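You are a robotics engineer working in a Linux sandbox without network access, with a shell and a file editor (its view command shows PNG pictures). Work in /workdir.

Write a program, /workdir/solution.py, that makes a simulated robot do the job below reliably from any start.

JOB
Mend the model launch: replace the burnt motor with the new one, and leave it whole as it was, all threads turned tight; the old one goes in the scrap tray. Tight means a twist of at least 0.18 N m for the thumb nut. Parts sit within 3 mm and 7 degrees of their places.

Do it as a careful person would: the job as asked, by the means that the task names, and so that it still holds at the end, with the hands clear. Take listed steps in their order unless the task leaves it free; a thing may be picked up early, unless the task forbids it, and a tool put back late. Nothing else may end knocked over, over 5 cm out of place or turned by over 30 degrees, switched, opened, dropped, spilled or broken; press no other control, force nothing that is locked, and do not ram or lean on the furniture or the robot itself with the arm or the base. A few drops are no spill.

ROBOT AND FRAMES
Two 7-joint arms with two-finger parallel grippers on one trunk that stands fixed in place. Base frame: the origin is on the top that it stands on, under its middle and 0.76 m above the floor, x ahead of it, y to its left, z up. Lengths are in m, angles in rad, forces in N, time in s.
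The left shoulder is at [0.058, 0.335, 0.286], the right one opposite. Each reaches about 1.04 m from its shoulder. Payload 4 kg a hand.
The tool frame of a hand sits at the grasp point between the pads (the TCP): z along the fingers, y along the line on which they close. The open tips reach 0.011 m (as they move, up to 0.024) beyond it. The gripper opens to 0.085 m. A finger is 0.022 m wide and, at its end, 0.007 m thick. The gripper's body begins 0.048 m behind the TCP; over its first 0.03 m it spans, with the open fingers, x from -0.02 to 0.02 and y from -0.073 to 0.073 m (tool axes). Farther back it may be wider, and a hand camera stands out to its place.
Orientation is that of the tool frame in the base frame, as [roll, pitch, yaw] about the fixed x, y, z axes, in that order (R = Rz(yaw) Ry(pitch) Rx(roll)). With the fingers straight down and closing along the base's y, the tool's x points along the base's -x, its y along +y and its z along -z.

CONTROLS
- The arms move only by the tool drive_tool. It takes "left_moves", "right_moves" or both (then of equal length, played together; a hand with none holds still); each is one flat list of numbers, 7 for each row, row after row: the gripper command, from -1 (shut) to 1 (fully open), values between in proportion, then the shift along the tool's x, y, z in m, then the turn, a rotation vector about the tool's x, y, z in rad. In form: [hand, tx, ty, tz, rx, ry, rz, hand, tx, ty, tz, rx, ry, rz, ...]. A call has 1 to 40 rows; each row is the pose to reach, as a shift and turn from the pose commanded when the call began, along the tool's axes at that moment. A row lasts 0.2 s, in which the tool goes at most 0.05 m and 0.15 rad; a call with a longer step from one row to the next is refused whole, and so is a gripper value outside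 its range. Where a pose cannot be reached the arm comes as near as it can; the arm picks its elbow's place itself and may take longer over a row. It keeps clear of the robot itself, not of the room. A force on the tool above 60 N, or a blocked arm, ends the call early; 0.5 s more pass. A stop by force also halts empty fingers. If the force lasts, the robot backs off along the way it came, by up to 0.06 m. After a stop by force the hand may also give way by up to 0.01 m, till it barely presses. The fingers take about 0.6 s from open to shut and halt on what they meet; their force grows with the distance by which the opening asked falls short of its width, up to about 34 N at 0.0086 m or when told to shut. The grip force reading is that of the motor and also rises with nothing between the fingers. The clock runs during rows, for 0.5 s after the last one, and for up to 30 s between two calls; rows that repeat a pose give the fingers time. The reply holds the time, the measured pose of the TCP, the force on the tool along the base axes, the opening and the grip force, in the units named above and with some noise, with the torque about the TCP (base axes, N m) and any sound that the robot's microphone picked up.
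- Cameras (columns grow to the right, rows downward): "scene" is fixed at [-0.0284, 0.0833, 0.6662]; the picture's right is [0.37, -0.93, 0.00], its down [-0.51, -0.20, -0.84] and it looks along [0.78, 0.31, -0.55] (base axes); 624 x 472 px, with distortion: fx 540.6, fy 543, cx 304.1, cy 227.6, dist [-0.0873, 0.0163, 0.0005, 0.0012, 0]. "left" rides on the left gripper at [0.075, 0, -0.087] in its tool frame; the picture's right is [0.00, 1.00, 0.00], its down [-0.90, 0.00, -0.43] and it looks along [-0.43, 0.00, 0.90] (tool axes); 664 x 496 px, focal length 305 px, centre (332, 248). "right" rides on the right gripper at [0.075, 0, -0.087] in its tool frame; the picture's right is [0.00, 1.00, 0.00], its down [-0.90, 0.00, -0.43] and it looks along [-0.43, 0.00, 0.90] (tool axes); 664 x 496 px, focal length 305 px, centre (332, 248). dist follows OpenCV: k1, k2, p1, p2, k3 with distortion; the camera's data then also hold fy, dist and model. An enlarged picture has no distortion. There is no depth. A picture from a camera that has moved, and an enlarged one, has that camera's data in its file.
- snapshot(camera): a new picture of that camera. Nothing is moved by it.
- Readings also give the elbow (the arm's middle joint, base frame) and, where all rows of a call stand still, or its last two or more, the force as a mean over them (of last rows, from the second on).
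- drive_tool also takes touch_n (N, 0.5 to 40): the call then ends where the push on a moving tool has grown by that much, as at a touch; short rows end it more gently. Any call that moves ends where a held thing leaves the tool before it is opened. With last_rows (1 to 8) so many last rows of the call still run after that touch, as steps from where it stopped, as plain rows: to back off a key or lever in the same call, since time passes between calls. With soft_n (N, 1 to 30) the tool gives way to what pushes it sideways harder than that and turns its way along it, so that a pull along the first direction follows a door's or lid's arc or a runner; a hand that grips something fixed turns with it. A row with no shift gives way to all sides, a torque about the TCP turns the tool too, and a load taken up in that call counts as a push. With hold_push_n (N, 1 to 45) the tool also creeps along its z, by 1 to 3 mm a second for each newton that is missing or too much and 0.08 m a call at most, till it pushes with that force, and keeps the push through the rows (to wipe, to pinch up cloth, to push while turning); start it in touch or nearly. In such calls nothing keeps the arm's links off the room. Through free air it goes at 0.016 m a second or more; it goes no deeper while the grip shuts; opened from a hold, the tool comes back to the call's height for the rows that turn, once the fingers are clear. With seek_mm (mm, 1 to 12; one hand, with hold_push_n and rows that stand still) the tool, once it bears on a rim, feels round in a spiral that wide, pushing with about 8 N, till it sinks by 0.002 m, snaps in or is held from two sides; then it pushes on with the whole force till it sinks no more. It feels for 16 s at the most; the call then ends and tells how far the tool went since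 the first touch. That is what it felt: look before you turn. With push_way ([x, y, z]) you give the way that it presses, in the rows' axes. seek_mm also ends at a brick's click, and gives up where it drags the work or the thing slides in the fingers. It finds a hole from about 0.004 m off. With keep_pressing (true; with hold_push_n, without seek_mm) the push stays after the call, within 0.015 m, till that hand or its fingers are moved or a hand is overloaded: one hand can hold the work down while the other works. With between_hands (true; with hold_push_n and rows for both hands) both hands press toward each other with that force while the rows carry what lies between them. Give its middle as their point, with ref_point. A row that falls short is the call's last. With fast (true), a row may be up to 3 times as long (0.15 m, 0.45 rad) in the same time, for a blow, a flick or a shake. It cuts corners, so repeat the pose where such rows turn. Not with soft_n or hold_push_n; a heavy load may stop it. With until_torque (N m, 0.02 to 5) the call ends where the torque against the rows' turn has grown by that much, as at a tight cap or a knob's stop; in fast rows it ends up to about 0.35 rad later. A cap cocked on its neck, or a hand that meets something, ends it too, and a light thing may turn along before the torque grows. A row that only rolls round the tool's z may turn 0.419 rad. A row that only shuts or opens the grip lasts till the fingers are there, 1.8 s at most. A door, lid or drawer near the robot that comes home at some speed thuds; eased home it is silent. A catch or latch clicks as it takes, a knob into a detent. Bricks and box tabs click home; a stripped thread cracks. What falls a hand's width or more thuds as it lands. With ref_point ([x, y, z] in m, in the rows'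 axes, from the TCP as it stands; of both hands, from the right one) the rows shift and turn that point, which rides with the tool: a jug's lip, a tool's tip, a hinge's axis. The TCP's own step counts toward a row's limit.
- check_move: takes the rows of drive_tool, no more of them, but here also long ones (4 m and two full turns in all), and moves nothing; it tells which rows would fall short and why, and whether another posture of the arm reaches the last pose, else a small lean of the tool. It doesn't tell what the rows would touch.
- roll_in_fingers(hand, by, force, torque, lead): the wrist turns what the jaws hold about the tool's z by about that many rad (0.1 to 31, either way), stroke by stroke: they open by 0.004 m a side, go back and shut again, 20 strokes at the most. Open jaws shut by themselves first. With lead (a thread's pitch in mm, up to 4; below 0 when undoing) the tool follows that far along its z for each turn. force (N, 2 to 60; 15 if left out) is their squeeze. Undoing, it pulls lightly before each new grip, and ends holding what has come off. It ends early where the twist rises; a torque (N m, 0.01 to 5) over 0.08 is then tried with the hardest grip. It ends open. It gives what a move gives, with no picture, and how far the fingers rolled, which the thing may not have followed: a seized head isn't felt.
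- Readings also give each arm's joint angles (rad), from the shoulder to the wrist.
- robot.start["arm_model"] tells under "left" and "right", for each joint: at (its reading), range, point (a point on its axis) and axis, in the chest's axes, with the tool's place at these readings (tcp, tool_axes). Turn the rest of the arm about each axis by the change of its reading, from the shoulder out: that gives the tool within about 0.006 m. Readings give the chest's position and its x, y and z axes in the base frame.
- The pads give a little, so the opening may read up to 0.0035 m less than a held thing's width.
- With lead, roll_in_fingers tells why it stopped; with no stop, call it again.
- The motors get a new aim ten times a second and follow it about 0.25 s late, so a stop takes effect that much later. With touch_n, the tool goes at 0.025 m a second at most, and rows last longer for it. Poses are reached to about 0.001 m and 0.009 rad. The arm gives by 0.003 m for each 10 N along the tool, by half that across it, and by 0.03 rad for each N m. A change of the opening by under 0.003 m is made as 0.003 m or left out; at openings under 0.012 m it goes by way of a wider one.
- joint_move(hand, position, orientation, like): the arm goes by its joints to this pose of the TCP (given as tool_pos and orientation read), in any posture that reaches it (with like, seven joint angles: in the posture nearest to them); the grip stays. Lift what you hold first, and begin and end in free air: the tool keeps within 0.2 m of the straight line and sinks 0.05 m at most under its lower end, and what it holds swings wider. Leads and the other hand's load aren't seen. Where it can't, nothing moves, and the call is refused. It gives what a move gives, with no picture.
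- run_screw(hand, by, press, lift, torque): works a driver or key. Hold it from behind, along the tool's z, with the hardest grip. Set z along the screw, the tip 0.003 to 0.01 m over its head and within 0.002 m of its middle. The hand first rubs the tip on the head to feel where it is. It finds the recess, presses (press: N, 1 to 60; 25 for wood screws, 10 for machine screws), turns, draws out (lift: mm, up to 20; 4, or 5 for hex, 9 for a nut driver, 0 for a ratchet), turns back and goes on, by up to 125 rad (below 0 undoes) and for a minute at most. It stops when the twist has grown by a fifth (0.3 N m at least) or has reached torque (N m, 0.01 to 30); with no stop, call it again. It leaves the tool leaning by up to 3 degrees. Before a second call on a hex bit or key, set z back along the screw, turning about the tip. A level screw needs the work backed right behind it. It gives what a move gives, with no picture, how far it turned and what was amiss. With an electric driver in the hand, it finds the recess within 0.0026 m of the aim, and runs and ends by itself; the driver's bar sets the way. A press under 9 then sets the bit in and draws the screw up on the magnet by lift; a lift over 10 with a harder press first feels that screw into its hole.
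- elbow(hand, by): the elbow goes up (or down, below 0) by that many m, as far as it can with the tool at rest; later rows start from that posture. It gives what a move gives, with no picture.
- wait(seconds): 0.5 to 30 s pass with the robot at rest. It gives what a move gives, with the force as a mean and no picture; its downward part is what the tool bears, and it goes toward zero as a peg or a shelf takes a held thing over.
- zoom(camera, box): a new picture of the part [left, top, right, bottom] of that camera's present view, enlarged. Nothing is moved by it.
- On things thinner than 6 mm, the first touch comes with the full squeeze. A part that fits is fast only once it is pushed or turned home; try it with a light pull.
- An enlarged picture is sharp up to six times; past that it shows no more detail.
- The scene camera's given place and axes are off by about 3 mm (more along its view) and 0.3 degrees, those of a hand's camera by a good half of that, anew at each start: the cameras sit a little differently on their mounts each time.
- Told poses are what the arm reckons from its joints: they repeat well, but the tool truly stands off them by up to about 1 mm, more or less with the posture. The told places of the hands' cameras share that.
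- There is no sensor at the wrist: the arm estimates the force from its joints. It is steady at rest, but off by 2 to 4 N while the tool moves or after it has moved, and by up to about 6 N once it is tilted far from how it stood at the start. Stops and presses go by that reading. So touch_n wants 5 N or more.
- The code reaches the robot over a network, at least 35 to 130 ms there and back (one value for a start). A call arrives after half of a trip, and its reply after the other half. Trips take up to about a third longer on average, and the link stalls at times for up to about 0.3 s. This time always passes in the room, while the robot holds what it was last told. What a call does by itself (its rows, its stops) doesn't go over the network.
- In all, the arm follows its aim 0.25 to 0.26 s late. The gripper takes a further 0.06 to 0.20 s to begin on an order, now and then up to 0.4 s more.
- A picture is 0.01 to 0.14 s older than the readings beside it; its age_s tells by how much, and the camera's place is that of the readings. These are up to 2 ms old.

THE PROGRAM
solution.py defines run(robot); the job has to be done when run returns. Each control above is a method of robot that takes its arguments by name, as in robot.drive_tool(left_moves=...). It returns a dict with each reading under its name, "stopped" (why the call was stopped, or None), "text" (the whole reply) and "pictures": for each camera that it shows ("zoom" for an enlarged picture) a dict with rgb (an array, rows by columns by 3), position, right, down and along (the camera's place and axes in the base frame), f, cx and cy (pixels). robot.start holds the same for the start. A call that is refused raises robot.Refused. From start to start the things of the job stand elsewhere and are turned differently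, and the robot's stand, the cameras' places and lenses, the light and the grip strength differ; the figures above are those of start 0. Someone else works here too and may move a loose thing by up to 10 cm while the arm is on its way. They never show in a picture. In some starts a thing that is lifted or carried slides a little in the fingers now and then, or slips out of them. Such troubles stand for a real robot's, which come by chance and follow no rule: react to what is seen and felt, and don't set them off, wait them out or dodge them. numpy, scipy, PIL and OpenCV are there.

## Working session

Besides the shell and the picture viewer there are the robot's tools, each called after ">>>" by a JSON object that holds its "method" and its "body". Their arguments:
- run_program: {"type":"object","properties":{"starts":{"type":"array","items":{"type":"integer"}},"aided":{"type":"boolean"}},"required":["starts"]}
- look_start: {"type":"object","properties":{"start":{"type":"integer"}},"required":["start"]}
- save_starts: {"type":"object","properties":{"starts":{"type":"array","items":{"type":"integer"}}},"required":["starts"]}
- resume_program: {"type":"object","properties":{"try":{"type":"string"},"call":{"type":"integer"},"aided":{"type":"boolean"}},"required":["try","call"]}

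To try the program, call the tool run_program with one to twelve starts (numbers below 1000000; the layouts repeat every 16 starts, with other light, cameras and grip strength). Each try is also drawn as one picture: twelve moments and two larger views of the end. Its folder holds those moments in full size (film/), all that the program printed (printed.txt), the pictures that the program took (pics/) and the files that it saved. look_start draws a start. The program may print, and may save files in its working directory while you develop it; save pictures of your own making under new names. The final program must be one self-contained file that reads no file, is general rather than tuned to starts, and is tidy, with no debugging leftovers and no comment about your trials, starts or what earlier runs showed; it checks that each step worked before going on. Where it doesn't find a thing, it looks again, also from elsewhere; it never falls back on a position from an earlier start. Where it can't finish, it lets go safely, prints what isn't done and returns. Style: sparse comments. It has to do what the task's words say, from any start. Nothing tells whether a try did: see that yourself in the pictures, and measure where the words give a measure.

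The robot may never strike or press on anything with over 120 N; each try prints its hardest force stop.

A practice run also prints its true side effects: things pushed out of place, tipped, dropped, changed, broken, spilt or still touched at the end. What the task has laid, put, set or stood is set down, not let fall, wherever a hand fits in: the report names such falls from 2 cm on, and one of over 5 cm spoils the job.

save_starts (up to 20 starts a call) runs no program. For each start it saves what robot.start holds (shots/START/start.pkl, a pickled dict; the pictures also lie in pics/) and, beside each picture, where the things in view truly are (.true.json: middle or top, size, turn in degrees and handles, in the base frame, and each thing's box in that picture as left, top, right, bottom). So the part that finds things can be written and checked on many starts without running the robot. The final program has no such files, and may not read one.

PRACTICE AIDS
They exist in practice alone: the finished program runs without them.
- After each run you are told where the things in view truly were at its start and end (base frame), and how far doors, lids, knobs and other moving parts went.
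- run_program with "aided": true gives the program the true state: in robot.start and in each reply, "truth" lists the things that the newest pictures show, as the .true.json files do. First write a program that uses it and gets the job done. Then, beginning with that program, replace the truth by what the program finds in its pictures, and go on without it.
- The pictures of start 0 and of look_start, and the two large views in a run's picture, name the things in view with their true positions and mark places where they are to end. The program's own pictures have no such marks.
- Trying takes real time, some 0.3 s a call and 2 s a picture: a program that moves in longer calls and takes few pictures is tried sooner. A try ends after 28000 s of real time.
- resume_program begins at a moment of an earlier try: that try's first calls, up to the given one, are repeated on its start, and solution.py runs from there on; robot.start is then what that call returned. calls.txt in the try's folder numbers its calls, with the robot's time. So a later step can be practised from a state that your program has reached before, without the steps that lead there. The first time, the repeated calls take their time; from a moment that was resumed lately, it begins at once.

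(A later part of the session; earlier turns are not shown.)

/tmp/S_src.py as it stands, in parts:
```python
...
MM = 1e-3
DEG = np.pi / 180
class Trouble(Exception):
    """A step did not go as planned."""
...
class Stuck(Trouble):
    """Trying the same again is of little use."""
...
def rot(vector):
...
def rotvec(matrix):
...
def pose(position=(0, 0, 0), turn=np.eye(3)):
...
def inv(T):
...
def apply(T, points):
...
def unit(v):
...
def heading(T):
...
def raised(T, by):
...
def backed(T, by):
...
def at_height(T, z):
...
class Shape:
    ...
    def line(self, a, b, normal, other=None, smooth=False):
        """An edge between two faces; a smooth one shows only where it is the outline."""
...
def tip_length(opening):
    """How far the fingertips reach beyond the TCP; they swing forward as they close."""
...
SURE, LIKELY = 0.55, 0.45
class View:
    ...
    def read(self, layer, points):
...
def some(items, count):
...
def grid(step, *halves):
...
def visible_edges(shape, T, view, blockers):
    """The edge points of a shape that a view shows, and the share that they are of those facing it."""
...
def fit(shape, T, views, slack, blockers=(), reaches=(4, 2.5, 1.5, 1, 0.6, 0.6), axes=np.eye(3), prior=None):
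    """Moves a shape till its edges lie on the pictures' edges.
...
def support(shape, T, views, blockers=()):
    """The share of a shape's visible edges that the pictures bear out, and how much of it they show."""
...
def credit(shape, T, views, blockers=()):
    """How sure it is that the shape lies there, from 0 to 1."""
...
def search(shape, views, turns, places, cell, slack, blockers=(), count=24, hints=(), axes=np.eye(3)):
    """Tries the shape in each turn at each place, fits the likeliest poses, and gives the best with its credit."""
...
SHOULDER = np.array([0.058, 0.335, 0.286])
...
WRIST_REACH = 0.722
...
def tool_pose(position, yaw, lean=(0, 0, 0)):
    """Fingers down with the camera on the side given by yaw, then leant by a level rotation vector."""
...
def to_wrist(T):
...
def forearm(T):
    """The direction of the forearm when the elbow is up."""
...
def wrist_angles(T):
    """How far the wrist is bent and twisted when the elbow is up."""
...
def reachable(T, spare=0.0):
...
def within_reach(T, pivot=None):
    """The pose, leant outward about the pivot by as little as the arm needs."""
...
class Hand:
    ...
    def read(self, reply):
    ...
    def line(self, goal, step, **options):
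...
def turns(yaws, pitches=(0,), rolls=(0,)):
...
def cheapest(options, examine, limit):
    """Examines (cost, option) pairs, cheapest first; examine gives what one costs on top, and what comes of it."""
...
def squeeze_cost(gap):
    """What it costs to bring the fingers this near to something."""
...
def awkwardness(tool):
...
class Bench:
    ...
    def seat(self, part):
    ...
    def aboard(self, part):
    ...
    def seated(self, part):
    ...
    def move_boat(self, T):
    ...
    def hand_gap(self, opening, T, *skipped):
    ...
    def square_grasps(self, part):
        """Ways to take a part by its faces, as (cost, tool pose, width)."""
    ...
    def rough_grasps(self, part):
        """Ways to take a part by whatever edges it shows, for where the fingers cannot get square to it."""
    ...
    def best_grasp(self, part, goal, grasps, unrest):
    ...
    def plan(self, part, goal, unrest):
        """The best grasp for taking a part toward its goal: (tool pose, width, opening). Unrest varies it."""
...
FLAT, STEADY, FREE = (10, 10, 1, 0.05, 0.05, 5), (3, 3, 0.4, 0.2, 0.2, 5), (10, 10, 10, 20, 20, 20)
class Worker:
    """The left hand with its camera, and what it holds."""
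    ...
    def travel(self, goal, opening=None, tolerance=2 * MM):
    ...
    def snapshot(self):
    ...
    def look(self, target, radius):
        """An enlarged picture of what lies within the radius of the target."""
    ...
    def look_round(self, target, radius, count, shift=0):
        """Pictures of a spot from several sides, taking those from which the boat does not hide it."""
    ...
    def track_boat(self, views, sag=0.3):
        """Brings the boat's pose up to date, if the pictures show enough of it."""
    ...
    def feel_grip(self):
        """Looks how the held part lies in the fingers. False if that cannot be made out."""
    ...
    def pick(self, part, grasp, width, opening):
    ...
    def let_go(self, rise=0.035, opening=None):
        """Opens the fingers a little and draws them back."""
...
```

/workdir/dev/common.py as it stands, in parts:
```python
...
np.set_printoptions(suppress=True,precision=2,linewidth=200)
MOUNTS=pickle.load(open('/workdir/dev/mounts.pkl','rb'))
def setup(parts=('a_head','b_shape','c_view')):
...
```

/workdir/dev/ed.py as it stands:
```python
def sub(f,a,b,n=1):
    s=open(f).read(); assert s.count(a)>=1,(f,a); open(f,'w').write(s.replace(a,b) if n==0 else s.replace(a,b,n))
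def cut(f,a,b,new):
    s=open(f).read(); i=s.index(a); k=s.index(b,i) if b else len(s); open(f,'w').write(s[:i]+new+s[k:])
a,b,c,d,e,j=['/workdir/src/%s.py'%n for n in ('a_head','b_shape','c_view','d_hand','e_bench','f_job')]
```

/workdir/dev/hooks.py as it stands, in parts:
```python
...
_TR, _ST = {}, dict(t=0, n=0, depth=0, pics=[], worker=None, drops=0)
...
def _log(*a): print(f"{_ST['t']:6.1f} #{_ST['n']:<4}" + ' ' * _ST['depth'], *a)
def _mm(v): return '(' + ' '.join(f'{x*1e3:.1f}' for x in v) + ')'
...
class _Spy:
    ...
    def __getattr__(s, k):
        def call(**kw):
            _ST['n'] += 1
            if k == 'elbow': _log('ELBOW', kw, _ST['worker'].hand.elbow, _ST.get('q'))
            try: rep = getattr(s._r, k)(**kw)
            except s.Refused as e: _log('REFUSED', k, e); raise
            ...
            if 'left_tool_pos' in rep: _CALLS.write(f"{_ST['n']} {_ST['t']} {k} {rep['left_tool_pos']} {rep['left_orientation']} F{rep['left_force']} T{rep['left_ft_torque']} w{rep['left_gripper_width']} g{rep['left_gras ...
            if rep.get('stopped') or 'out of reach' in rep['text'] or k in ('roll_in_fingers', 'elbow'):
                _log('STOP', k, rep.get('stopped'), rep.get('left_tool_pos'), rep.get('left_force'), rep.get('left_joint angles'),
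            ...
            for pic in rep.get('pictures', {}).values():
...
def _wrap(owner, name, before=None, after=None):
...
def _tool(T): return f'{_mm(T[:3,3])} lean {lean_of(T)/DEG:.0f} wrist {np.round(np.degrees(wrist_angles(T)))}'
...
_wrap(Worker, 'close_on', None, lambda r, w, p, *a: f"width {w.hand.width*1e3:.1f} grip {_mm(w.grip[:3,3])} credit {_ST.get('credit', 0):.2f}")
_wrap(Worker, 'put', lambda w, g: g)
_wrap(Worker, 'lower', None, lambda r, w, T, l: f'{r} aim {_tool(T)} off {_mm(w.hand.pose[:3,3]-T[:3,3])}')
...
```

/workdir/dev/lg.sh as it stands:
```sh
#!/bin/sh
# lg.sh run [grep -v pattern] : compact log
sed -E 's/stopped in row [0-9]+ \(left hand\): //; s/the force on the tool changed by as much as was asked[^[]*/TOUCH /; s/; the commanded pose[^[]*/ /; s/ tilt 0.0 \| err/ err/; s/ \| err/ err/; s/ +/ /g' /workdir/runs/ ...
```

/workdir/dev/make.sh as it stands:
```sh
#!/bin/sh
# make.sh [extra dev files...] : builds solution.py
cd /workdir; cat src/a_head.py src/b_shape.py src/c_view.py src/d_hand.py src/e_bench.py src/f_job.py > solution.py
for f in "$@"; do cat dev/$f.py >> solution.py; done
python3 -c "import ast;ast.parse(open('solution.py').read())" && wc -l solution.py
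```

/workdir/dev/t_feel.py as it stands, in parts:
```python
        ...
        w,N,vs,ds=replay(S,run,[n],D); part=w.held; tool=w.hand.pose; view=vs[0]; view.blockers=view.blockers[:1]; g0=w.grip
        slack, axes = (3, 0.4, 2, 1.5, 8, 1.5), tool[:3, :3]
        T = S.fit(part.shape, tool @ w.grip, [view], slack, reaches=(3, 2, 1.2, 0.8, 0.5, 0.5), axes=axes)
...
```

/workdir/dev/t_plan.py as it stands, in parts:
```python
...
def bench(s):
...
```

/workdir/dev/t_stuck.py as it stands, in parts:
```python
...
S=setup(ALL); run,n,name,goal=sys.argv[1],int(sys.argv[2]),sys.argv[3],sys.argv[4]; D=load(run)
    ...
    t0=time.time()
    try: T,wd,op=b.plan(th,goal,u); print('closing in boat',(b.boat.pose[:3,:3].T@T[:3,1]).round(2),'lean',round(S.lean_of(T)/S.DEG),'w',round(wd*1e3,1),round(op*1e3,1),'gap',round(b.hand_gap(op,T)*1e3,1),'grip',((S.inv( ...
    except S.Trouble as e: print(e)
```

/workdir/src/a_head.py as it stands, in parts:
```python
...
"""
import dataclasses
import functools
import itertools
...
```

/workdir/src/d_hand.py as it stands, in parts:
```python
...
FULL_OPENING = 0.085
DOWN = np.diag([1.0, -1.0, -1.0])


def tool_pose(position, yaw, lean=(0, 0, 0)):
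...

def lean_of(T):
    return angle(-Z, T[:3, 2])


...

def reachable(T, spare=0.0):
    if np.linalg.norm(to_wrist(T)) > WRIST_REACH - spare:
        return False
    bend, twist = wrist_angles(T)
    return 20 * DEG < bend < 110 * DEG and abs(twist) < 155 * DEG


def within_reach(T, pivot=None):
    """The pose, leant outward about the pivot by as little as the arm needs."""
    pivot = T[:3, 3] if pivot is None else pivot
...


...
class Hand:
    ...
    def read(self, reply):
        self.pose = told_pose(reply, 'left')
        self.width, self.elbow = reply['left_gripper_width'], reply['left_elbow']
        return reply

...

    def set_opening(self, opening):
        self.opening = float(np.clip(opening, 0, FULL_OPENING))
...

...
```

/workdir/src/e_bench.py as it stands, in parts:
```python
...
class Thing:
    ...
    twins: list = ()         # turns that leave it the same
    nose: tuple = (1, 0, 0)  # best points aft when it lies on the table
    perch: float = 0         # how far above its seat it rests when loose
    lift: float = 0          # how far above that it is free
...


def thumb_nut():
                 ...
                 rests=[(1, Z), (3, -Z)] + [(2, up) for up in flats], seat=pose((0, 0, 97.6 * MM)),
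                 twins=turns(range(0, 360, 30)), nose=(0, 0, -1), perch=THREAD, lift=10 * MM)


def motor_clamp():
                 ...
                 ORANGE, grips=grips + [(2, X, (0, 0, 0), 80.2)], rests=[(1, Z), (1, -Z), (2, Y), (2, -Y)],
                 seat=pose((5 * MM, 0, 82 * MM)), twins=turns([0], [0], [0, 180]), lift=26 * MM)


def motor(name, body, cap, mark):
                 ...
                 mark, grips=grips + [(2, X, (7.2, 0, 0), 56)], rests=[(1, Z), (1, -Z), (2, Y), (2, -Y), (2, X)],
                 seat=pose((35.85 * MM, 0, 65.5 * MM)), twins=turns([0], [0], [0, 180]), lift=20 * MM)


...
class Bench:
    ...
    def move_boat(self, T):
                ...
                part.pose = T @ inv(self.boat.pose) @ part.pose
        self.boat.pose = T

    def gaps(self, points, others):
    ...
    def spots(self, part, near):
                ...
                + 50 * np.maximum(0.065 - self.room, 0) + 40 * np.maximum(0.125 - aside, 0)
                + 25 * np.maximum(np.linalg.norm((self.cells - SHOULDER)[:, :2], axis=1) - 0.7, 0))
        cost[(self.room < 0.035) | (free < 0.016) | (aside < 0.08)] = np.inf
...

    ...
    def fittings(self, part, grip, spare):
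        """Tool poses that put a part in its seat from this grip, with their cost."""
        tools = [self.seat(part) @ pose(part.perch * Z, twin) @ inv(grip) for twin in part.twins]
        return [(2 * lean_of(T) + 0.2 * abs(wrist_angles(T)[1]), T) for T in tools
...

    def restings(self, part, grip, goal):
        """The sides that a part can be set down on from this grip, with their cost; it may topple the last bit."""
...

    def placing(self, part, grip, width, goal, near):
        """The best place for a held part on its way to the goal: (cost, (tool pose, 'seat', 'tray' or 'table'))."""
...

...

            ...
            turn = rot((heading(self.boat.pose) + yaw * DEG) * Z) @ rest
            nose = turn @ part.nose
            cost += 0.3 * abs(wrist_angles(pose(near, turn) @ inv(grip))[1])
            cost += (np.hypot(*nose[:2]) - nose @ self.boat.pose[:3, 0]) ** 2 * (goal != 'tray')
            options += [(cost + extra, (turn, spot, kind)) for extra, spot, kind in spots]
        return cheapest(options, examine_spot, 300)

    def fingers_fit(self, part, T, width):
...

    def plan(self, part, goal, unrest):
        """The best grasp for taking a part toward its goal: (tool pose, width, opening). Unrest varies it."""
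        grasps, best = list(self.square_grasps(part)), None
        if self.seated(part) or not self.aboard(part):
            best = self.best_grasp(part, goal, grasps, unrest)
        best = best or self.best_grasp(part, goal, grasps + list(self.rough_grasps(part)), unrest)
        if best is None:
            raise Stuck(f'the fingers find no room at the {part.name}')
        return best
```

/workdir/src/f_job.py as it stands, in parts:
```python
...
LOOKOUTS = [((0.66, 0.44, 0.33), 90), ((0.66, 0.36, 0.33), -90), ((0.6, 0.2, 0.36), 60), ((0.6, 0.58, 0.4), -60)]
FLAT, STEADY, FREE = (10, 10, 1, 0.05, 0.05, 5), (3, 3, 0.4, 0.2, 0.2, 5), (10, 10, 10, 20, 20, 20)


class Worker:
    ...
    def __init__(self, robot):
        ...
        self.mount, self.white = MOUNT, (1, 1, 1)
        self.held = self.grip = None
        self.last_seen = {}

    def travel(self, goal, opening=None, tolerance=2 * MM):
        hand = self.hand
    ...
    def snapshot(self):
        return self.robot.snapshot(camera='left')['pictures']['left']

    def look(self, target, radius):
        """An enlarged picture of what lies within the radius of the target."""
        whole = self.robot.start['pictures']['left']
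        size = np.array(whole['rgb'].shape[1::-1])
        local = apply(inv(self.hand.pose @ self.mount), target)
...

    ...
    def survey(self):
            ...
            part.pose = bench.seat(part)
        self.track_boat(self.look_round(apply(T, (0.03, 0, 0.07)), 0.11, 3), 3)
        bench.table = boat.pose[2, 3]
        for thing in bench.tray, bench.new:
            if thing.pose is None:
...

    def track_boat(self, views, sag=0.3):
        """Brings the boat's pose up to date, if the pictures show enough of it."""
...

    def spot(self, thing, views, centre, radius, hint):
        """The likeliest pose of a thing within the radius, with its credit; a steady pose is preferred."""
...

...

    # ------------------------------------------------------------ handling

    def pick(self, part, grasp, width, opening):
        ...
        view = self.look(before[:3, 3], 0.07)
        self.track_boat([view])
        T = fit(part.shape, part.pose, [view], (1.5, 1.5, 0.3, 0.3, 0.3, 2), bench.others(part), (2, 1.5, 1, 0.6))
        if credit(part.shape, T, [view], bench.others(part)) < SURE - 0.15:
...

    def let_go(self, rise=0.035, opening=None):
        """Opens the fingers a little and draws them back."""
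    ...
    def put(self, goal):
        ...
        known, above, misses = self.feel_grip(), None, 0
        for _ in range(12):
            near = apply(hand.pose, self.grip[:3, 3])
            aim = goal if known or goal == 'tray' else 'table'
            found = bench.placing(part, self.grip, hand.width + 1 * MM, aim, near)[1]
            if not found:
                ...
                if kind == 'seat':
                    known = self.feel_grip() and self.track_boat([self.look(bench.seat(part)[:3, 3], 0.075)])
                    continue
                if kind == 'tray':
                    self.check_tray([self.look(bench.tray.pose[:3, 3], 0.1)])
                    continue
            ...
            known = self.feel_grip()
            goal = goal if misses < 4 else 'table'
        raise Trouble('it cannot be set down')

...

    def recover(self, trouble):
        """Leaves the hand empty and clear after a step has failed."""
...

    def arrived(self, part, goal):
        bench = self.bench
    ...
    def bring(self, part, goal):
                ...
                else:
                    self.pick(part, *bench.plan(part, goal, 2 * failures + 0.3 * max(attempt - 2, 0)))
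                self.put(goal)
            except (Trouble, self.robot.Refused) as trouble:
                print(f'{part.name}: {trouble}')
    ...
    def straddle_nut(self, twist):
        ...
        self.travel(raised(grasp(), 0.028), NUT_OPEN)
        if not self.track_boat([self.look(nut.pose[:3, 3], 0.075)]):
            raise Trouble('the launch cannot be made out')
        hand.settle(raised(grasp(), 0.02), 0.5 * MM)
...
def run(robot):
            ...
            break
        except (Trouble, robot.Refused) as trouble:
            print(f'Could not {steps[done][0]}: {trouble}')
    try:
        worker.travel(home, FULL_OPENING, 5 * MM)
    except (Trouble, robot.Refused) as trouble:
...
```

View /tmp/s1.png

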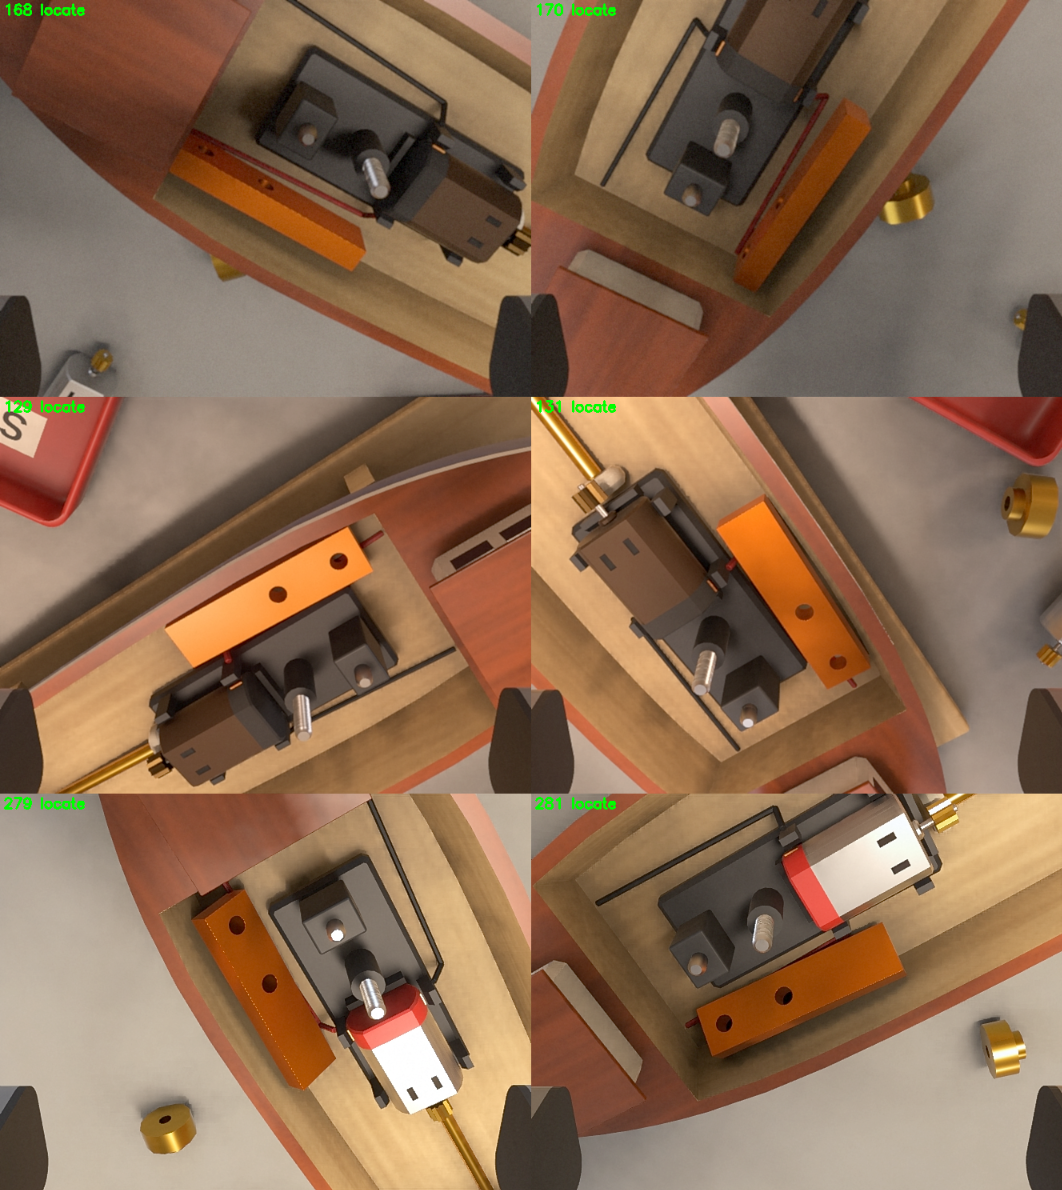

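```bash
cd /workdir && cp -r src /tmp/src_v18 && mkdir -p old && cp -r src old/src_v18 && cat > /tmp/e1.py <<'E'
import sys; sys.path.insert(0,'/workdir/dev')
from ed import *
sub(a,"import dataclasses\n","import contextlib\nimport dataclasses\n")
# ---- arm
cut(d,"def reachable(T","def within_reach",'''def reachable(T, spare=0.0):
    """Whether the arm gets there with its wrist bent the usual way, and not near straight, where it would flip."""
    if np.linalg.norm(to_wrist(T)) > WRIST_REACH - spare:
        return False
    arm, (bend, twist) = forearm(T), wrist_angles(T)
    return T[:3, 2] @ unit(arm[2] * arm - Z) > 0.26 and bend < 110 * DEG and abs(twist) < 155 * DEG


''')
sub(d,"DOWN = np.diag([1.0, -1.0, -1.0])\n","DOWN = np.diag([1.0, -1.0, -1.0])\nUSUAL_POSTURE = [0, 0.5, 0, 1.3, 0, 1.3, 0]\n")
sub(d,"""        self.width, self.elbow = reply['left_gripper_width'], reply['left_elbow']
""","""        self.width, self.elbow, self.joints = [reply['left_' + key] for key in ('gripper_width', 'elbow', 'joint angles')]
""")
sub(d,"    def set_opening(self",'''    def untangle(self):
        """If the wrist has flipped or is near its stops: rises, and goes by the joints to the usual posture."""
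        if abs(self.joints[4]) < 2 and 0.1 < self.joints[5] < 2 and abs(self.joints[6]) < 3:
            return
        for _ in range(15):
            if self.pose[2, 3] < 0.27:
                with contextlib.suppress(Trouble):
                    self.line(within_reach(raised(self.aim, 0.035)), 0.04)
        if self.pose[2, 3] > 0.2:
            self.read(self.robot.joint_move(hand='left', position=[0.5, 0.335, 0.3], orientation=[np.pi, 0, 0],
                                            like=USUAL_POSTURE))
            self.aim = self.pose

    def set_opening(self''')
# ---- things
sub(e,"    nose: tuple = (1, 0, 0)  # best points aft when it lies on the table\n","    play: tuple = (0,)       # shifts along the boat that its seat allows\n")
sub(e,"nose=(0, 0, -1), ","")
sub(e,"twins=turns([0], [0], [0, 180]), lift=20 * MM)","twins=turns([0], [0], [0, 180]),\n                 play=(0, -0.6 * MM, 0.6 * MM), lift=20 * MM)")
sub(e,"        self.boat.pose = T\n","        self.boat.pose, self.table = T, T[2, 3]\n")
cut(e,"        tools = [self.seat(part) @ pose(part.perch","    def restings",'''        if abs(grip[1, 2]) > 0.25 or (abs(grip[1, 0]) > 0.25 and part is not self.nut):
            return []
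        tools = [(shift, self.seat(part) @ pose((shift, 0, part.perch), twin) @ inv(grip))
                 for twin in part.twins for shift in part.play]
        return [(2 * lean_of(T) + 0.2 * abs(wrist_angles(T)[1]) + 300 * abs(shift), T) for shift, T in tools
                if lean_of(T) < 20 * DEG and reachable(raised(T, part.lift), spare)]

''')
cut(e,"            nose = turn @ part.nose","        return cheapest(options, examine_spot",'''            cost += 0.3 * abs(wrist_angles(pose(near, turn) @ inv(grip))[1])
            askew, upset = (0, False) if goal == 'tray' else self.lie(part, turn)
            options += [(cost + askew + extra + 60 * upset * max(distance_out(spot) - 0.65, 0), (turn, spot, kind))
                        for extra, spot, kind in spots]
''')
sub(e,"    def placing(self",'''    def lie(self, part, turn):
        """What this turn costs the next grip, and whether the part has to be righted from it.

        It best lies along the boat, and if on its side, with its top away from the boat, where the hand can lean.
        """
        lies = [self.boat.pose[:3, :3].T @ turn @ twin for twin in part.twins]
        cost = min((np.hypot(*lie[:2, 0]) - lie[0, 0]) ** 2 + 6 * (np.hypot(*lie[:2, 2]) + lie[1, 2]) for lie in lies)
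        return cost, max(lie[2, 2] for lie in lies) < 0.5

    def placing(self''')
sub(e,"25 * np.maximum(np.linalg.norm((self.cells - SHOULDER)[:, :2], axis=1) - 0.7, 0))","25 * np.maximum(distance_out(self.cells) - 0.7, 0))")
sub(d,"def lean_of(T):",'''def distance_out(position):
    return np.linalg.norm((position - SHOULDER)[..., :2], axis=-1)


def lean_of(T):''')
cut(e,"    def plan(self",None,'''    def plan(self, part, goal, unrest):
        """The best grasp for taking a part toward its goal, if any: (tool pose, width, opening). Unrest varies it."""
        grasps, best = list(self.square_grasps(part)), None
        if self.seated(part) or not self.aboard(part):
            best = self.best_grasp(part, goal, grasps, unrest)
        return best or self.best_grasp(part, goal, grasps + list(self.rough_grasps(part)), unrest)

    def dragging(self, part):
        """Where the shut fingertips can press on a part to draw it toward more room: (tool pose, shift)."""
        x, y, _ = apply(inv(self.boat.pose), part.pose[:3, 3])
        shift = np.clip(0.1 - part.shape.radius - x, -0.04, 0.04) * X if self.aboard(part) else 0.03 * np.sign(y) * Y
        shift = self.boat.pose[:3, :3] @ shift
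        points = apply(part.pose, part.shape.hull)
        tops = some(points[points[:, 2] > points[:, 2].max() - 2 * MM], 24)
        options = []
        for top, yaw, lean in itertools.product(tops, range(0, 360, 90), (0, -8, 8, -20, 20, -35, 35)):
            T = tool_pose(top, heading(self.boat.pose) + yaw * DEG, self.boat.pose[:3, 0] * lean * DEG)
            T = backed(T, tip_length(0))
            if reachable(T) and reachable(pose(shift) @ T):
                cost = awkwardness(T) + np.linalg.norm(top - part.pose[:3, 3]) / 0.02
                options.append((cost + self.chance.uniform(0, 1), T))

        def examine(T, _):
            gap = min(self.hand_gap(0, pose(s * shift) @ T, part) for s in np.linspace(0, 1, 5))
            return squeeze_cost(gap - 1 * MM) if gap > 0.5 * MM else np.inf, (T, shift)

        best = cheapest(options, examine, 300)[1]
        if best is None:
            raise Stuck(f'the fingers find no room at the {part.name}')
        return best
''')
# ---- job
sub(j,"        self.track_boat(self.look_round(apply(T, (0.03, 0, 0.07)), 0.11, 3), 3)\n        bench.table = boat.pose[2, 3]\n","        self.track_boat(self.look_round(apply(T, (0.03, 0, 0.07)), 0.11, 3), 3)\n")
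cut(j,"    def track_boat(self","    def spot(self",'''    def track_boat(self, views, sag=0.1):
        """Brings the boat's pose up to date, if the pictures show enough of it."""
        boat, others = self.bench.boat, self.bench.others(self.bench.boat)
        if max(visible_edges(boat.shape, boat.pose, view, others)[1] for view in views) < 0.2:
            return False
        slack = (3, 3, sag, 0.02, 0.02, 1.5)
        T = fit(boat.shape, boat.pose, views, slack, others, (2.5, 2, 1.2, 0.8, 0.6, 0.6))
        found = support(boat.shape, T, views, others)[0] > SURE
        if not found and len(views) > 1:
            around = [rot(a * DEG * Z) @ boat.pose[:3, :3] for a in range(-18, 19, 2)]
            T = search(boat.shape, views, around, boat.pose[:3, 3] + grid(3, 105, 105, 0), 3, slack, count=2)[1]
            sure, shown = support(boat.shape, T, views, others)
            found = sure > SURE and shown > 0.4
        if found:
            self.bench.move_boat(T)
        return found

    def check_boat(self, target):
        """Takes a close look at the boat from where the hand is. If it has gone, looks round for it and says no."""
        if self.track_boat([self.look(target, 0.075)], 0.5):
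            return True
        self.look_round(raised(self.bench.boat.pose, 0.07)[:3, 3], 0.16, 3)
        return False

''')
cut(j,"        slack, axes = (3, 0.4, 2, 1.5, 8, 1.5)","    # ------------------------------------------------------------ handling",'''        expected, found = tool @ self.grip, []
        for x, z, a in itertools.product((0, -5, 5), (0, 5), (0, -12, 12)):
            T = tool @ pose(self.grip[:3, 3] + np.array([x, 0, z]) * MM, rot(a * DEG * Y) @ self.grip[:3, :3])
            T = fit(part.shape, T, [view], IN_HAND, reaches=(3, 2, 1.2, 0.8, 0.5, 0.5), axes=tool[:3, :3])
            slide = inv(expected) @ T
            doubt = 15 * np.linalg.norm(slide[:3, 3]) + 0.3 * np.linalg.norm(rotvec(slide))
            found.append((credit(part.shape, T, [view]) - doubt, T))
        sure, T = max(found, key=lambda pair: pair[0])
        if sure > LIKELY:
            self.grip = inv(tool) @ T
        return sure > LIKELY

''')
sub(j,"FLAT, STEADY, FREE = (10, 10, 1, 0.05, 0.05, 5), (3, 3, 0.4, 0.2, 0.2, 5), (10, 10, 10, 20, 20, 20)\n",
"FLAT, STEADY = (10, 10, 1, 0.05, 0.05, 5), (3, 3, 0.4, 0.2, 0.2, 5)\nFREE, IN_HAND = (10, 10, 10, 20, 20, 20), (3, 0.4, 2, 1.5, 8, 1.5)\n")
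sub(j,"        self.track_boat([view])\n        T = fit(part.shape","        if bench.aboard(part):\n            self.track_boat([view], 0.5)\n        T = fit(part.shape")
sub(j,"""                    known = self.feel_grip() and self.track_boat([self.look(bench.seat(part)[:3, 3], 0.075)])
                    continue
""","""                    known = self.feel_grip()
                    misses += not self.check_boat(bench.seat(part)[:3, 3])
                    continue
""")
sub(j,"            aim = goal if known or goal == 'tray' else 'table'\n","            aim = goal if misses < 4 and (known or goal == 'tray') else 'table'\n")
sub(j,"            goal = goal if misses < 4 else 'table'\n","")
sub(j,"for _ in range(12):\n            near","for _ in range(14):\n            near")
sub(j,"        if not self.track_boat([self.look(nut.pose[:3, 3], 0.075)]):\n            raise Trouble('the launch cannot be made out')","        if not self.check_boat(nut.pose[:3, 3]):\n            raise Trouble('the launch is not where it was')")
cut(j,"    def recover(self","    def arrived",'''    def drag(self, part):
        """Draws a part that no grip fits along under the shut fingertips."""
        hand = self.hand
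        T, shift = self.bench.dragging(part)
        self.travel(backed(T, 0.03), 0, 0.8 * MM)
        if hand.line(raised(T, -4 * MM), 0.002, touch_n=6) and hand.pose[2, 3] - T[2, 3] < 3 * MM:
            hand.line(pose(shift) @ hand.aim, 0.003, hold_push_n=6)
            hand.aim = hand.pose
            part.pose = pose(shift) @ part.pose
        hand.line(within_reach(backed(hand.aim, 0.035)), 0.008)

    def recover(self, trouble):
        """Leaves the hand empty and clear after a step has failed."""
        hand = self.hand
        if self.held and (isinstance(trouble, Dropped) or hand.width < 5 * MM):
            self.last_seen[self.held], self.held = apply(hand.pose, self.grip[:3, 3]), None
        if self.held:
            with contextlib.suppress(*self.failures):
                hand.line(at_height(hand.aim, self.bench.table), 0.003, touch_n=6)
        for _ in range(2):
            with contextlib.suppress(*self.failures):
                self.let_go()
                break
        with contextlib.suppress(*self.failures):
            hand.untangle()

''')
sub(j,"        self.last_seen = {}\n","        self.last_seen = {}\n        self.failures = Trouble, robot.Refused\n")
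sub(j,"except (Trouble, self.robot.Refused) as","except self.failures as",0)
sub(j,"except (Trouble, robot.Refused) as","except worker.failures as",0)
sub(j,"""                else:
                    self.pick(part, *bench.plan(part, goal, 2 * failures + 0.3 * max(attempt - 2, 0)))
""","""                elif grasp := bench.plan(part, goal, 2 * failures + 0.5 * max(attempt - 3, 0)):
                    self.pick(part, *grasp)
                else:
                    self.drag(part)
                    failures += 1
                    continue
""")
sub(j,"            print(f'Could not {steps[done][0]}: {trouble}')\n","            print(f'Could not {steps[done][0]}: {trouble}')\n            worker.recover(trouble)\n")
sub(j,"    def let_go(self, rise=0.035, opening=None):","    def let_go(self, rise=0.035, opening=None):")
h='/workdir/dev/hooks.py'
sub(h,"_wrap(Worker, 'put',","_wrap(Worker, 'drag', lambda w, p: p.name)\n_wrap(Bench, 'dragging', None, lambda r, b, p: f'{_tool(r[0])} {_mm(r[1])} gap {b.hand_gap(0, r[0], p)*1e3:.1f}')\n_wrap(Worker, 'put',")
sub(h,"k in ('roll_in_fingers', 'elbow')","k in ('roll_in_fingers', 'joint_move') or 'hold_push_n' in kw")
sub(h,"            if k == 'elbow': _log('ELBOW', kw, _ST['worker'].hand.elbow, _ST.get('q'))\n","")
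sub('/workdir/dev/t_stuck.py',"    try: T,wd,op=b.plan(th,goal,u); print(","    if not (r:=b.plan(th,goal,u)):\n        T,sh=b.dragging(th); print('drag',S.apply(S.inv(b.boat.pose),S.apply(T,[0,0,.024]))*1e3,round(S.lean_of(T)/S.DEG),sh*1e3,b.hand_gap(0,T,th)*1e3,f'{time.time()-t0:.1f}s'); continue\n    try: T,wd,op=r; print(")
E
python3 /tmp/e1.py && dev/make.sh hooks && cd dev && export OMP_NUM_THREADS=1 OPENBLAS_NUM_THREADS=1 && (python3 t_stuck.py 018_start129 174 "motor clamp" table; python3 t_stuck.py 018_start132 135 "motor clamp" table) & cd /workdir/dev; export OMP_NUM_THREADS=1 OPENBLAS_NUM_THREADS=1; sleep 3; python3 t_stuck.py 018_start142 284 "motor clamp" table; python3 t_stuck.py 018_start134 180 "burnt motor" tray; wait
```

```text
1746 solution.py
in boat [-18.63 -37.15  55.57]
drag [-22.27 -32.11  65.65] 8 [ 37.38 -14.23   0.  ] 7.452482817073942 5.0s
drag [-12.24 -32.35  65.64] 8 [ 37.38 -14.23   0.  ] 5.4122405769319215 3.8s
drag [-12.24 -32.35  65.64] 8 [ 37.38 -14.23   0.  ] 5.784303952281536 2.9s
in boat [ -7.46 -36.33  56.34]
drag [-12.34 -39.22  65.27] 8 [39.92 -2.51  0.01] 2.027397113445951 6.8s
drag [-12.34 -39.22  65.27] 8 [39.92 -2.51  0.01] 2.027397113445951 5.5s
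drag [-21.76 -38.75  65.25] 20 [39.92 -2.51  0.01] 2.989977010325266 5.3s
in boat [35.65  0.26 65.59]
closing in boat [-0.01 -1.   -0.  ] lean 5 w 30.0 39.0 gap 1.4 grip [ 0.   0.  16.7] 0.9s tray
closing in boat [-0.01 -1.   -0.  ] lean 5 w 30.0 39.0 gap 1.4 grip [ 0.   0.  16.7] 0.7s tray
closing in boat [-0.01 -1.   -0.  ] lean 0 w 30.0 39.0 gap 1.0 grip [ 0.   0.  16.7] 0.8s tray
in boat [ -7.6  -33.14  49.84]
drag [-40.77 -29.83  55.49] 0 [39.98 -1.21  0.  ] 2.7911709993716403 7.2s
drag [-40.77 -29.83  55.49] 0 [39.98 -1.21  0.  ] 2.7911709993716403 3.8s
drag [-40.77 -29.83  55.49] 0 [39.98 -1.21  0.  ] 2.7911709993716403 3.6s
```

```bash
cd /workdir && cat > dev/stop.py <<'E'


# ================= dev only: stop once the clamp is out
_bring0 = Worker.bring
def _bring3(w, part, goal):
    if part is w.bench.old: raise KeyError('stop')
    return _bring0(w, part, goal)
Worker.bring = _bring3
E
python3 - <<'E'
import sys; sys.path.insert(0,'/workdir/dev')
from ed import *
sub(e,"- 2 * MM], 24)","- 2 * MM], 60)")
E
dev/make.sh hooks stop; ls runs/018_start129; head -3 runs/018_start129/calls.txt; sed -n '163,166p' runs/018_start129/calls.txt | cut -c1-150
```

```text
1754 solution.py
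calls.txt
data.pkl
film
film.png
log.txt
pics
printed.txt
readings.txt
solution.py
1 5.4 s drive_tool
2 5.5 s snapshot
3 10.1 s drive_tool
163 329.9 s drive_tool
164 330.0 s zoom
165 339.2 s drive_tool
166 340.6 s drive_tool
```

>>> {"method": "resume_program", "body": {"try": "018_start129", "call": 166, "aided": true}}

```text
start 129: the program ran to its end; ended at 365 s after 6 calls; force stops 0; side effects: none; picture: runs/019_start129/film.png
truly, at the start (base frame, m): launch hull middle [0.724, 0.462, 0.03], turned -17.0 degrees; new motor middle [0.608, 0.294, -0.008], turned 66.0 degrees; motor clamp middle [0.714, 0.465, 0.062], turned -17.0 degrees; thumb nut middle [0.709, 0.466, 0.075], turned -17.0 degrees; burnt motor middle [0.751, 0.454, 0.045], turned -17.0 degrees; scrap tray top [0.834, 0.275, -0.016], turned 12.0 degrees
truly, at the end (base frame, m): launch hull middle [0.731, 0.465, 0.03], turned -21.0 degrees; new motor middle [0.608, 0.294, -0.008], turned 66.0 degrees; motor clamp middle [0.686, 0.442, 0.036], turned -22.0 degrees; thumb nut middle [0.676, 0.393, -0.007], turned 117.0 degrees; burnt motor middle [0.757, 0.455, 0.046], turned -22.0 degrees; scrap tray top [0.834, 0.275, -0.016], turned 12.0 degrees; scrap tray middle [0.834, 0.275, -0.006], turned 12.0 degrees; green lead middle [0.994, 0.443, -0.018]; launch leaflet middle [0.753, 0.753, 0.113], turned -5.0 degrees; green plug middle [0.994, 0.26, -0.014], turned -180.0 degrees; green plug middle [0.994, 0.626, -0.014], turned 0.0 degrees; blue plug middle [1.107, 0.332, -0.014], turned 90.0 degrees; yellow plug middle [1.104, 0.277, -0.014], turned 90.0 degrees
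CRASH KeyError('left')
Traceback (most recent call last): / KeyError: 'left'
```

>>> {"method": "resume_program", "body": {"try": "018_start132", "call": 127, "aided": true}}

```text
start 132: the program ran to its end; ended at 283 s after 7 calls; force stops 0; side effects: none; picture: runs/020_start132/film.png
truly, at the start (base frame, m): launch hull middle [0.74, 0.482, 0.03], turned -2.0 degrees; new motor middle [0.615, 0.358, -0.008], turned 112.0 degrees; motor clamp middle [0.729, 0.482, 0.062], turned -2.0 degrees; thumb nut middle [0.724, 0.482, 0.075], turned -2.0 degrees; burnt motor middle [0.767, 0.481, 0.045], turned -2.0 degrees; scrap tray top [0.761, 0.316, -0.016], turned -63.0 degrees
truly, at the end (base frame, m): launch hull middle [0.74, 0.482, 0.03], turned -2.0 degrees; new motor middle [0.615, 0.358, -0.008], turned 112.0 degrees; motor clamp middle [0.715, 0.449, 0.031], turned -4.0 degrees; thumb nut middle [0.68, 0.356, -0.007], turned -42.0 degrees; burnt motor middle [0.768, 0.481, 0.046], turned -1.0 degrees; scrap tray top [0.762, 0.313, -0.016], turned -62.0 degrees; scrap tray middle [0.762, 0.313, -0.006], turned -62.0 degrees; launch leaflet middle [0.734, 0.736, 0.113], turned -1.0 degrees; green lead middle [0.994, 0.443, -0.018]; green plug middle [0.994, 0.626, -0.014], turned 0.0 degrees; green plug middle [0.994, 0.26, -0.014], turned -180.0 degrees; blue plug middle [1.107, 0.332, -0.014], turned 90.0 degrees; yellow plug middle [1.104, 0.277, -0.014], turned 90.0 degrees
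CRASH KeyError('left')
Traceback (most recent call last): / KeyError: 'left'
```

>>> {"method": "resume_program", "body": {"try": "018_start142", "call": 277, "aided": true}}

```text
start 142: the program ran to its end; ended at 562 s after 6 calls; force stops 0; side effects: none; picture: runs/021_start142/film.png
truly, at the start (base frame, m): launch hull middle [0.73, 0.502, 0.03], turned -5.0 degrees; new motor middle [0.569, 0.276, -0.008], turned -27.0 degrees; motor clamp middle [0.719, 0.503, 0.062], turned -5.0 degrees; thumb nut middle [0.714, 0.503, 0.075], turned -5.0 degrees; burnt motor middle [0.758, 0.5, 0.045], turned -5.0 degrees; scrap tray top [0.897, 0.333, -0.016], turned -155.0 degrees
truly, at the end (base frame, m): launch hull middle [0.726, 0.501, 0.03], turned -4.0 degrees; new motor middle [0.754, 0.499, 0.046], turned -3.0 degrees; motor clamp middle [0.701, 0.467, 0.036], turned -7.0 degrees; thumb nut middle [0.756, 0.37, -0.007], turned -109.0 degrees; burnt motor middle [0.906, 0.334, -0.001], turned 25.0 degrees; scrap tray top [0.897, 0.333, -0.016], turned -155.0 degrees; launch leaflet middle [0.742, 0.728, 0.113], turned 2.0 degrees; scrap tray middle [0.897, 0.333, -0.006], turned -155.0 degrees; green lead middle [0.994, 0.443, -0.018]; green plug middle [0.994, 0.626, -0.014], turned 0.0 degrees; green plug middle [0.994, 0.26, -0.014], turned -180.0 degrees; blue plug middle [1.107, 0.332, -0.014], turned 90.0 degrees
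CRASH KeyError('left')
Traceback (most recent call last): / KeyError: 'left'
```

>>> {"method": "resume_program", "body": {"try": "018_start131", "call": 387, "aided": true}}

```text
start 131: the program ran to its end; ended at 785 s after 24 calls; force stops 0; side effects: none; picture: runs/022_start131/film.png
truly, at the start (base frame, m): launch hull middle [0.701, 0.458, 0.03], turned -7.0 degrees; new motor middle [0.689, 0.306, -0.008], turned -126.0 degrees; motor clamp middle [0.69, 0.459, 0.062], turned -7.0 degrees; thumb nut middle [0.685, 0.46, 0.075], turned -7.0 degrees; burnt motor middle [0.729, 0.454, 0.045], turned -7.0 degrees; scrap tray top [0.836, 0.274, -0.016], turned -10.0 degrees; launch leaflet middle [0.747, 0.679, 0.113], turned -2.0 degrees
truly, at the end (base frame, m): launch hull middle [0.701, 0.458, 0.03], turned -7.0 degrees; new motor middle [0.728, 0.454, 0.046], turned -7.0 degrees; motor clamp middle [0.691, 0.459, 0.062], turned -7.0 degrees; thumb nut middle [0.639, 0.302, -0.012], turned -30.0 degrees; burnt motor middle [0.842, 0.269, -0.001], turned -38.0 degrees; scrap tray top [0.836, 0.274, -0.016], turned -10.0 degrees; scrap tray middle [0.836, 0.274, -0.006], turned -10.0 degrees; launch leaflet middle [0.747, 0.679, 0.113], turned -2.0 degrees; green lead middle [0.994, 0.443, -0.018]; green plug middle [0.994, 0.26, -0.014], turned -180.0 degrees; green plug middle [0.994, 0.626, -0.014], turned 0.0 degrees; blue plug middle [1.107, 0.332, -0.014], turned 90.0 degrees
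CRASH KeyError('left')
Could not find the launch, the tray and the new motor: the pose is out of reach / Traceback (most recent call last): / KeyError: 'left'
```

```bash
cd /workdir && python3 - <<'E'
import sys; sys.path.insert(0,'/workdir/dev')
from ed import *
sub(j,"""        return self.robot.snapshot(camera='left')['pictures']['left']
""","""        self.whole = self.robot.snapshot(camera='left')['pictures']['left']
        return self.whole
""")
sub(j,"        whole = self.robot.start['pictures']['left']\n","        whole = self.whole\n")
sub(j,"        self.held = self.grip = None\n","        self.held = self.grip = self.whole = None\n")
E
dev/make.sh hooks stop; dev/lg.sh 018_start129 170 | head -66 | tail -52; cat runs/022_start131/log.txt | cut -c1-250 | head -30
```

```text
1755 solution.py
thumb nut: drill
 170.1 #80 recover Dropped('drill')
 171.4 #81 locate thumb nut
 180.3 #88 track_boat -> True n3 0.63 at (708.2 466.5 -21.2) yaw -16.8 err (-0.8 -0.0 -1.2) tyaw -17.0 ttilt 0 
 180.3 #88 spot -> 0.55 at (715.3 429.1 37.4) yaw -16.3 tilt 70.1 err (-0.0 -0.1 -2.5) tyaw -126.0 ttilt 69 
 193.2 #94 track_boat -> True n3 0.69 at (708.5 466.2 -21.7) yaw -16.7 err (-0.5 -0.3 -1.7) tyaw -17.0 ttilt 0 
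 193.2 #94 spot -> 0.64 at (715.4 428.4 38.4) yaw -22.8 tilt 68.7 err (0.1 -0.8 -1.5) tyaw -126.0 ttilt 69 
 193.2 #94 pick thumb nut (714.3 426.7 52.4) lean 8 wrist [62. 74.] width 24 open 33 gap 2.2
 203.5 #96 track_boat -> True n1 0.79 at (708.8 466.6 -21.2) yaw -16.8 err (-0.2 0.1 -1.2) tyaw -17.0 ttilt 0 
 209.3 #100 close_on -> width 16.0 grip (0.2 2.5 14.7) credit 0.74 
 210.7 #101 put table
 210.7 #102 feel_grip -> True 0.89 grip (-1.3 2.4 16.8) at (716.4 425.2 51.6) yaw -111.3 tilt 90.5 err (-0.1 -1.1 -1.3) tyaw -103.0 ttilt 91 
 217.0 #104 DRILL drop thumb nut (22.4 -106.6 61.8)
thumb nut: drill
 217.0 #104 recover Dropped('drill')
 218.4 #105 locate thumb nut
 227.6 #113 ELBOW {'hand': 'left', 'by': 0.03428915747222394} [0.395, 0.2462, 0.527] [0.267, 0.951, 0.834, 1.08, -0.661, 1.353, -1.927]
 229.3 #113 STOP elbow None [0.6731, 0.3809, 0.1479] [0.3, 0.1, 0.6] [0.11, 0.874, 0.436, 1.068, -0.344, 1.26, -2.101] 
 229.3 #113 track_boat -> True n3 0.71 at (708.9 466.3 -21.1) yaw -16.7 err (-0.1 -0.3 -1.1) tyaw -17.0 ttilt 0 
 229.3 #113 spot -> 0.40 at (674.2 391.9 -7.8) yaw -64.3 tilt 90.0 err (0.4 -0.0 -0.8) tyaw 117.0 ttilt 90 
 244.8 #119 spot -> 0.69 at (673.5 391.6 -8.1) yaw -63.6 tilt 90.0 err (-0.2 -0.3 -1.1) tyaw 117.0 ttilt 90 
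 244.8 #119 bring motor clamp -> table ========
 244.8 #119 locate motor clamp
 251.3 #123 track_boat -> True n2 0.59 at (708.6 465.6 -21.2) yaw -16.7 err (-0.3 -0.9 -1.2) tyaw -17.0 ttilt 0 
 251.3 #123 spot -> 0.73 at (713.7 465.2 61.2) yaw -16.7 err (0.7 0.2 -0.8) tyaw -17.0 ttilt 0 
 251.3 #123 pick motor clamp (713.7 465.2 78.2) lean 0 wrist [ 72. -28.] width 20 open 29 gap 2.5
 257.9 #125 track_boat -> True n1 0.78 at (709.1 466.1 -20.6) yaw -16.7 err (0.1 -0.4 -0.6) tyaw -17.0 ttilt 0 
 262.8 #128 close_on -> width 20.0 grip (0.0 0.0 17.1) credit 0.88 
 264.8 #129 put table
 264.8 #130 feel_grip -> True 0.89 grip (-0.2 0.0 17.1) at (713.6 464.7 88.3) yaw -16.7 tilt 0.1 err (0.6 -0.3 -0.7) tyaw -17.0 ttilt 0 
 269.0 #132 DRILL drop motor clamp (-33.1 -51.6 120.4)
motor clamp: drill
 269.0 #132 recover Dropped('drill')
 271.4 #134 locate motor clamp
 278.1 #142 ELBOW {'hand': 'left', 'by': 0.031596876935011675} [0.3522, 0.4781, 0.5501] [-0.447, 0.902, -0.719, 1.173, 0.572, 1.262, 1.967]
 279.9 #142 STOP elbow None [0.6425, 0.3996, 0.1482] [0.0, -1.0, 0.1] [-0.276, 0.817, -0.319, 1.182, 0.25, 1.182, 2.164] 
 279.9 #142 track_boat -> True n3 0.63 at (708.7 466.1 -20.9) yaw -16.8 err (-0.3 -0.4 -0.9) tyaw -17.0 ttilt 0 
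 279.9 #142 spot -> 0.72 at (694.0 434.7 36.7) yaw 156.5 tilt 78.6 err (1.0 0.7 0.7) tyaw -23.0 ttilt 90 
 279.9 #142 pick motor clamp (697.5 440.8 55.3) lean 17 wrist [91. 44.] width 81 open 85 gap 0.4
 296.7 #145 track_boat -> True n1 0.69 at (708.7 466.3 -21.1) yaw -16.7 err (-0.3 -0.2 -1.1) tyaw -17.0 ttilt 0 
 303.6 #149 close_on -> width 58.4 grip (-2.5 2.5 26.7) credit 0.43 
 305.6 #150 STOP drive_tool the held thing left the tool [0.6999, 0.4459, 0.0695] [0.2, 0.0, 1.1] [-0.232, 1.26, 0.232, 0.471, -0.417, 1.646, -0.705] left joints allow a 
motor clamp: the part slipped out of the fingers
 305.6 #150 recover Dropped('the part slipped out of the fingers')
 307.2 #151 locate motor clamp
 316.6 #158 track_boat -> True n3 0.71 at (716.4 470.3 -21.1) yaw -21.0 err (0.1 -0.3 -1.1) tyaw -21.0 ttilt 0 
 316.6 #158 spot -> 0.68 at (686.4 443.1 35.8) yaw -22.1 tilt 83.7 err (0.4 1.1 -0.2) tyaw -22.0 ttilt 90 
 329.9 #164 track_boat -> True n3 0.62 at (716.5 470.3 -21.2) yaw -20.9 err (0.1 -0.3 -1.2) tyaw -21.0 ttilt 0 
 329.9 #164 spot -> 0.75 at (684.9 442.0 33.4) yaw -22.4 tilt 91.0 err (-1.1 -0.0 -2.6) tyaw -22.0 ttilt 90 
motor clamp: the fingers find no room at the motor clamp
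 329.9 #164 recover Stuck('the fingers find no room at the motor clamp')
 340.6 #166 locate motor clamp
 734.7 #0    survey 
 736.4 #1     STOP drive_tool None [0.628, 0.2871, 0.0176] [0.7, -0.7, -1.4] [-0.398, 1.925, -1.939, 1.869, -0.717, -2.046, -3.072] left hand out of reach, approached as far as the arm can: row 1 (row 1: joint 6, 7 at its end (1 is at the shoulder); 
Could not find the launch, the tray and the new motor: the pose is out of reach
 736.4 #1    recover Trouble('the pose is out of reach')
 738.1 #3     STOP drive_tool None [0.6275, 0.2865, 0.0198] [1.3, -0.1, -1.0] [-0.4, 1.922, -1.941, 1.873, -0.724, -2.046, -3.067] left hand out of reach, approached as far as the arm can: row 1 (row 1: joint 6, 7 at its end (1 is at the shoulder); s
 739.9 #5     STOP drive_tool None [0.6273, 0.2864, 0.0222] [0.5, -1.6, -0.4] [-0.398, 1.918, -1.944, 1.874, -0.728, -2.049, -3.067] left hand out of reach, approached as far as the arm can: row 1 (row 1: joint 6, 7 at its end (1 is at the shoulder);
 740.7 #6     STOP drive_tool None [0.629, 0.2876, 0.034] [1.1, -0.3, -1.0] [-0.4, 1.895, -1.967, 1.868, -0.757, -2.053, -3.056] left hand out of reach, approached as far as the arm can: row 1 (row 1: joint 6, 7 at its end (1 is at the shoulder); sho
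 741.6 #7     STOP drive_tool None [0.6305, 0.2881, 0.0453] [1.7, -0.7, -0.8] [-0.403, 1.864, -1.969, 1.864, -0.792, -2.049, -3.058] left hand out of reach, approached as far as the arm can: row 1 (row 1: joint 6, 7 at its end (1 is at the shoulder);
 742.4 #8     STOP drive_tool None [0.6309, 0.2883, 0.0564] [0.3, -0.5, -1.2] [-0.398, 1.843, -1.984, 1.859, -0.813, -2.059, -3.056] left hand out of reach, approached as far as the arm can: row 1 (row 1: joint 6, 7 at its end (1 is at the shoulder);
 743.3 #9     STOP drive_tool None [0.6334, 0.2902, 0.0794] [1.2, -0.2, -1.3] [-0.408, 1.784, -1.998, 1.841, -0.885, -2.049, -3.058] left hand out of reach, approached as far as the arm can: row 1 (row 1: joint 6, 7 at its end (1 is at the shoulder);
 745.2 #11    STOP drive_tool None [0.6356, 0.2907, 0.1142] [1.3, -0.9, -1.5] [-0.408, 1.702, -2.019, 1.815, -0.969, -2.051, -3.058] left hand out of reach, approached as far as the arm can: row 1 (row 1: joint 6, 7 at its end (1 is at the shoulder);
 761.2 #17    STOP joint_move None [0.5004, 0.3345, 0.2998] [0.2, -0.1, 0.3] [-0.154, 0.333, -0.201, 1.484, 0.07, 1.326, -0.052] 
 761.2 #17   survey 
 772.4 #23    calibrate -> True (-0.2 0.2 0.8) 
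Traceback (most recent call last):
  File "solution.py", line 1742, in run
    try: _run(_Spy(robot))
         ~~~~^^^^^^^^^^^^^
  File "solution.py", line 1655, in run
    step()
    ~~~~^^
  File "solution.py", line 1711, in g
    try: r = f(*a, **k)
             ~^^^^^^^^^
  File "solution.py", line 1268, in survey
    self.track_boat(self.look_round(apply(T, (0.03, 0, 0.07)), 0.11, 3), 3)
                    ~~~~~~~~~~~~~~~^^^^^^^^^^^^^^^^^^^^^^^^^^^^^^^^^^^^
  File "solution.py", line 1226, in look_round
    views.append(self.look(target, radius))
                 ~~~~~~~~~^^^^^^^^^^^^^^^^
```

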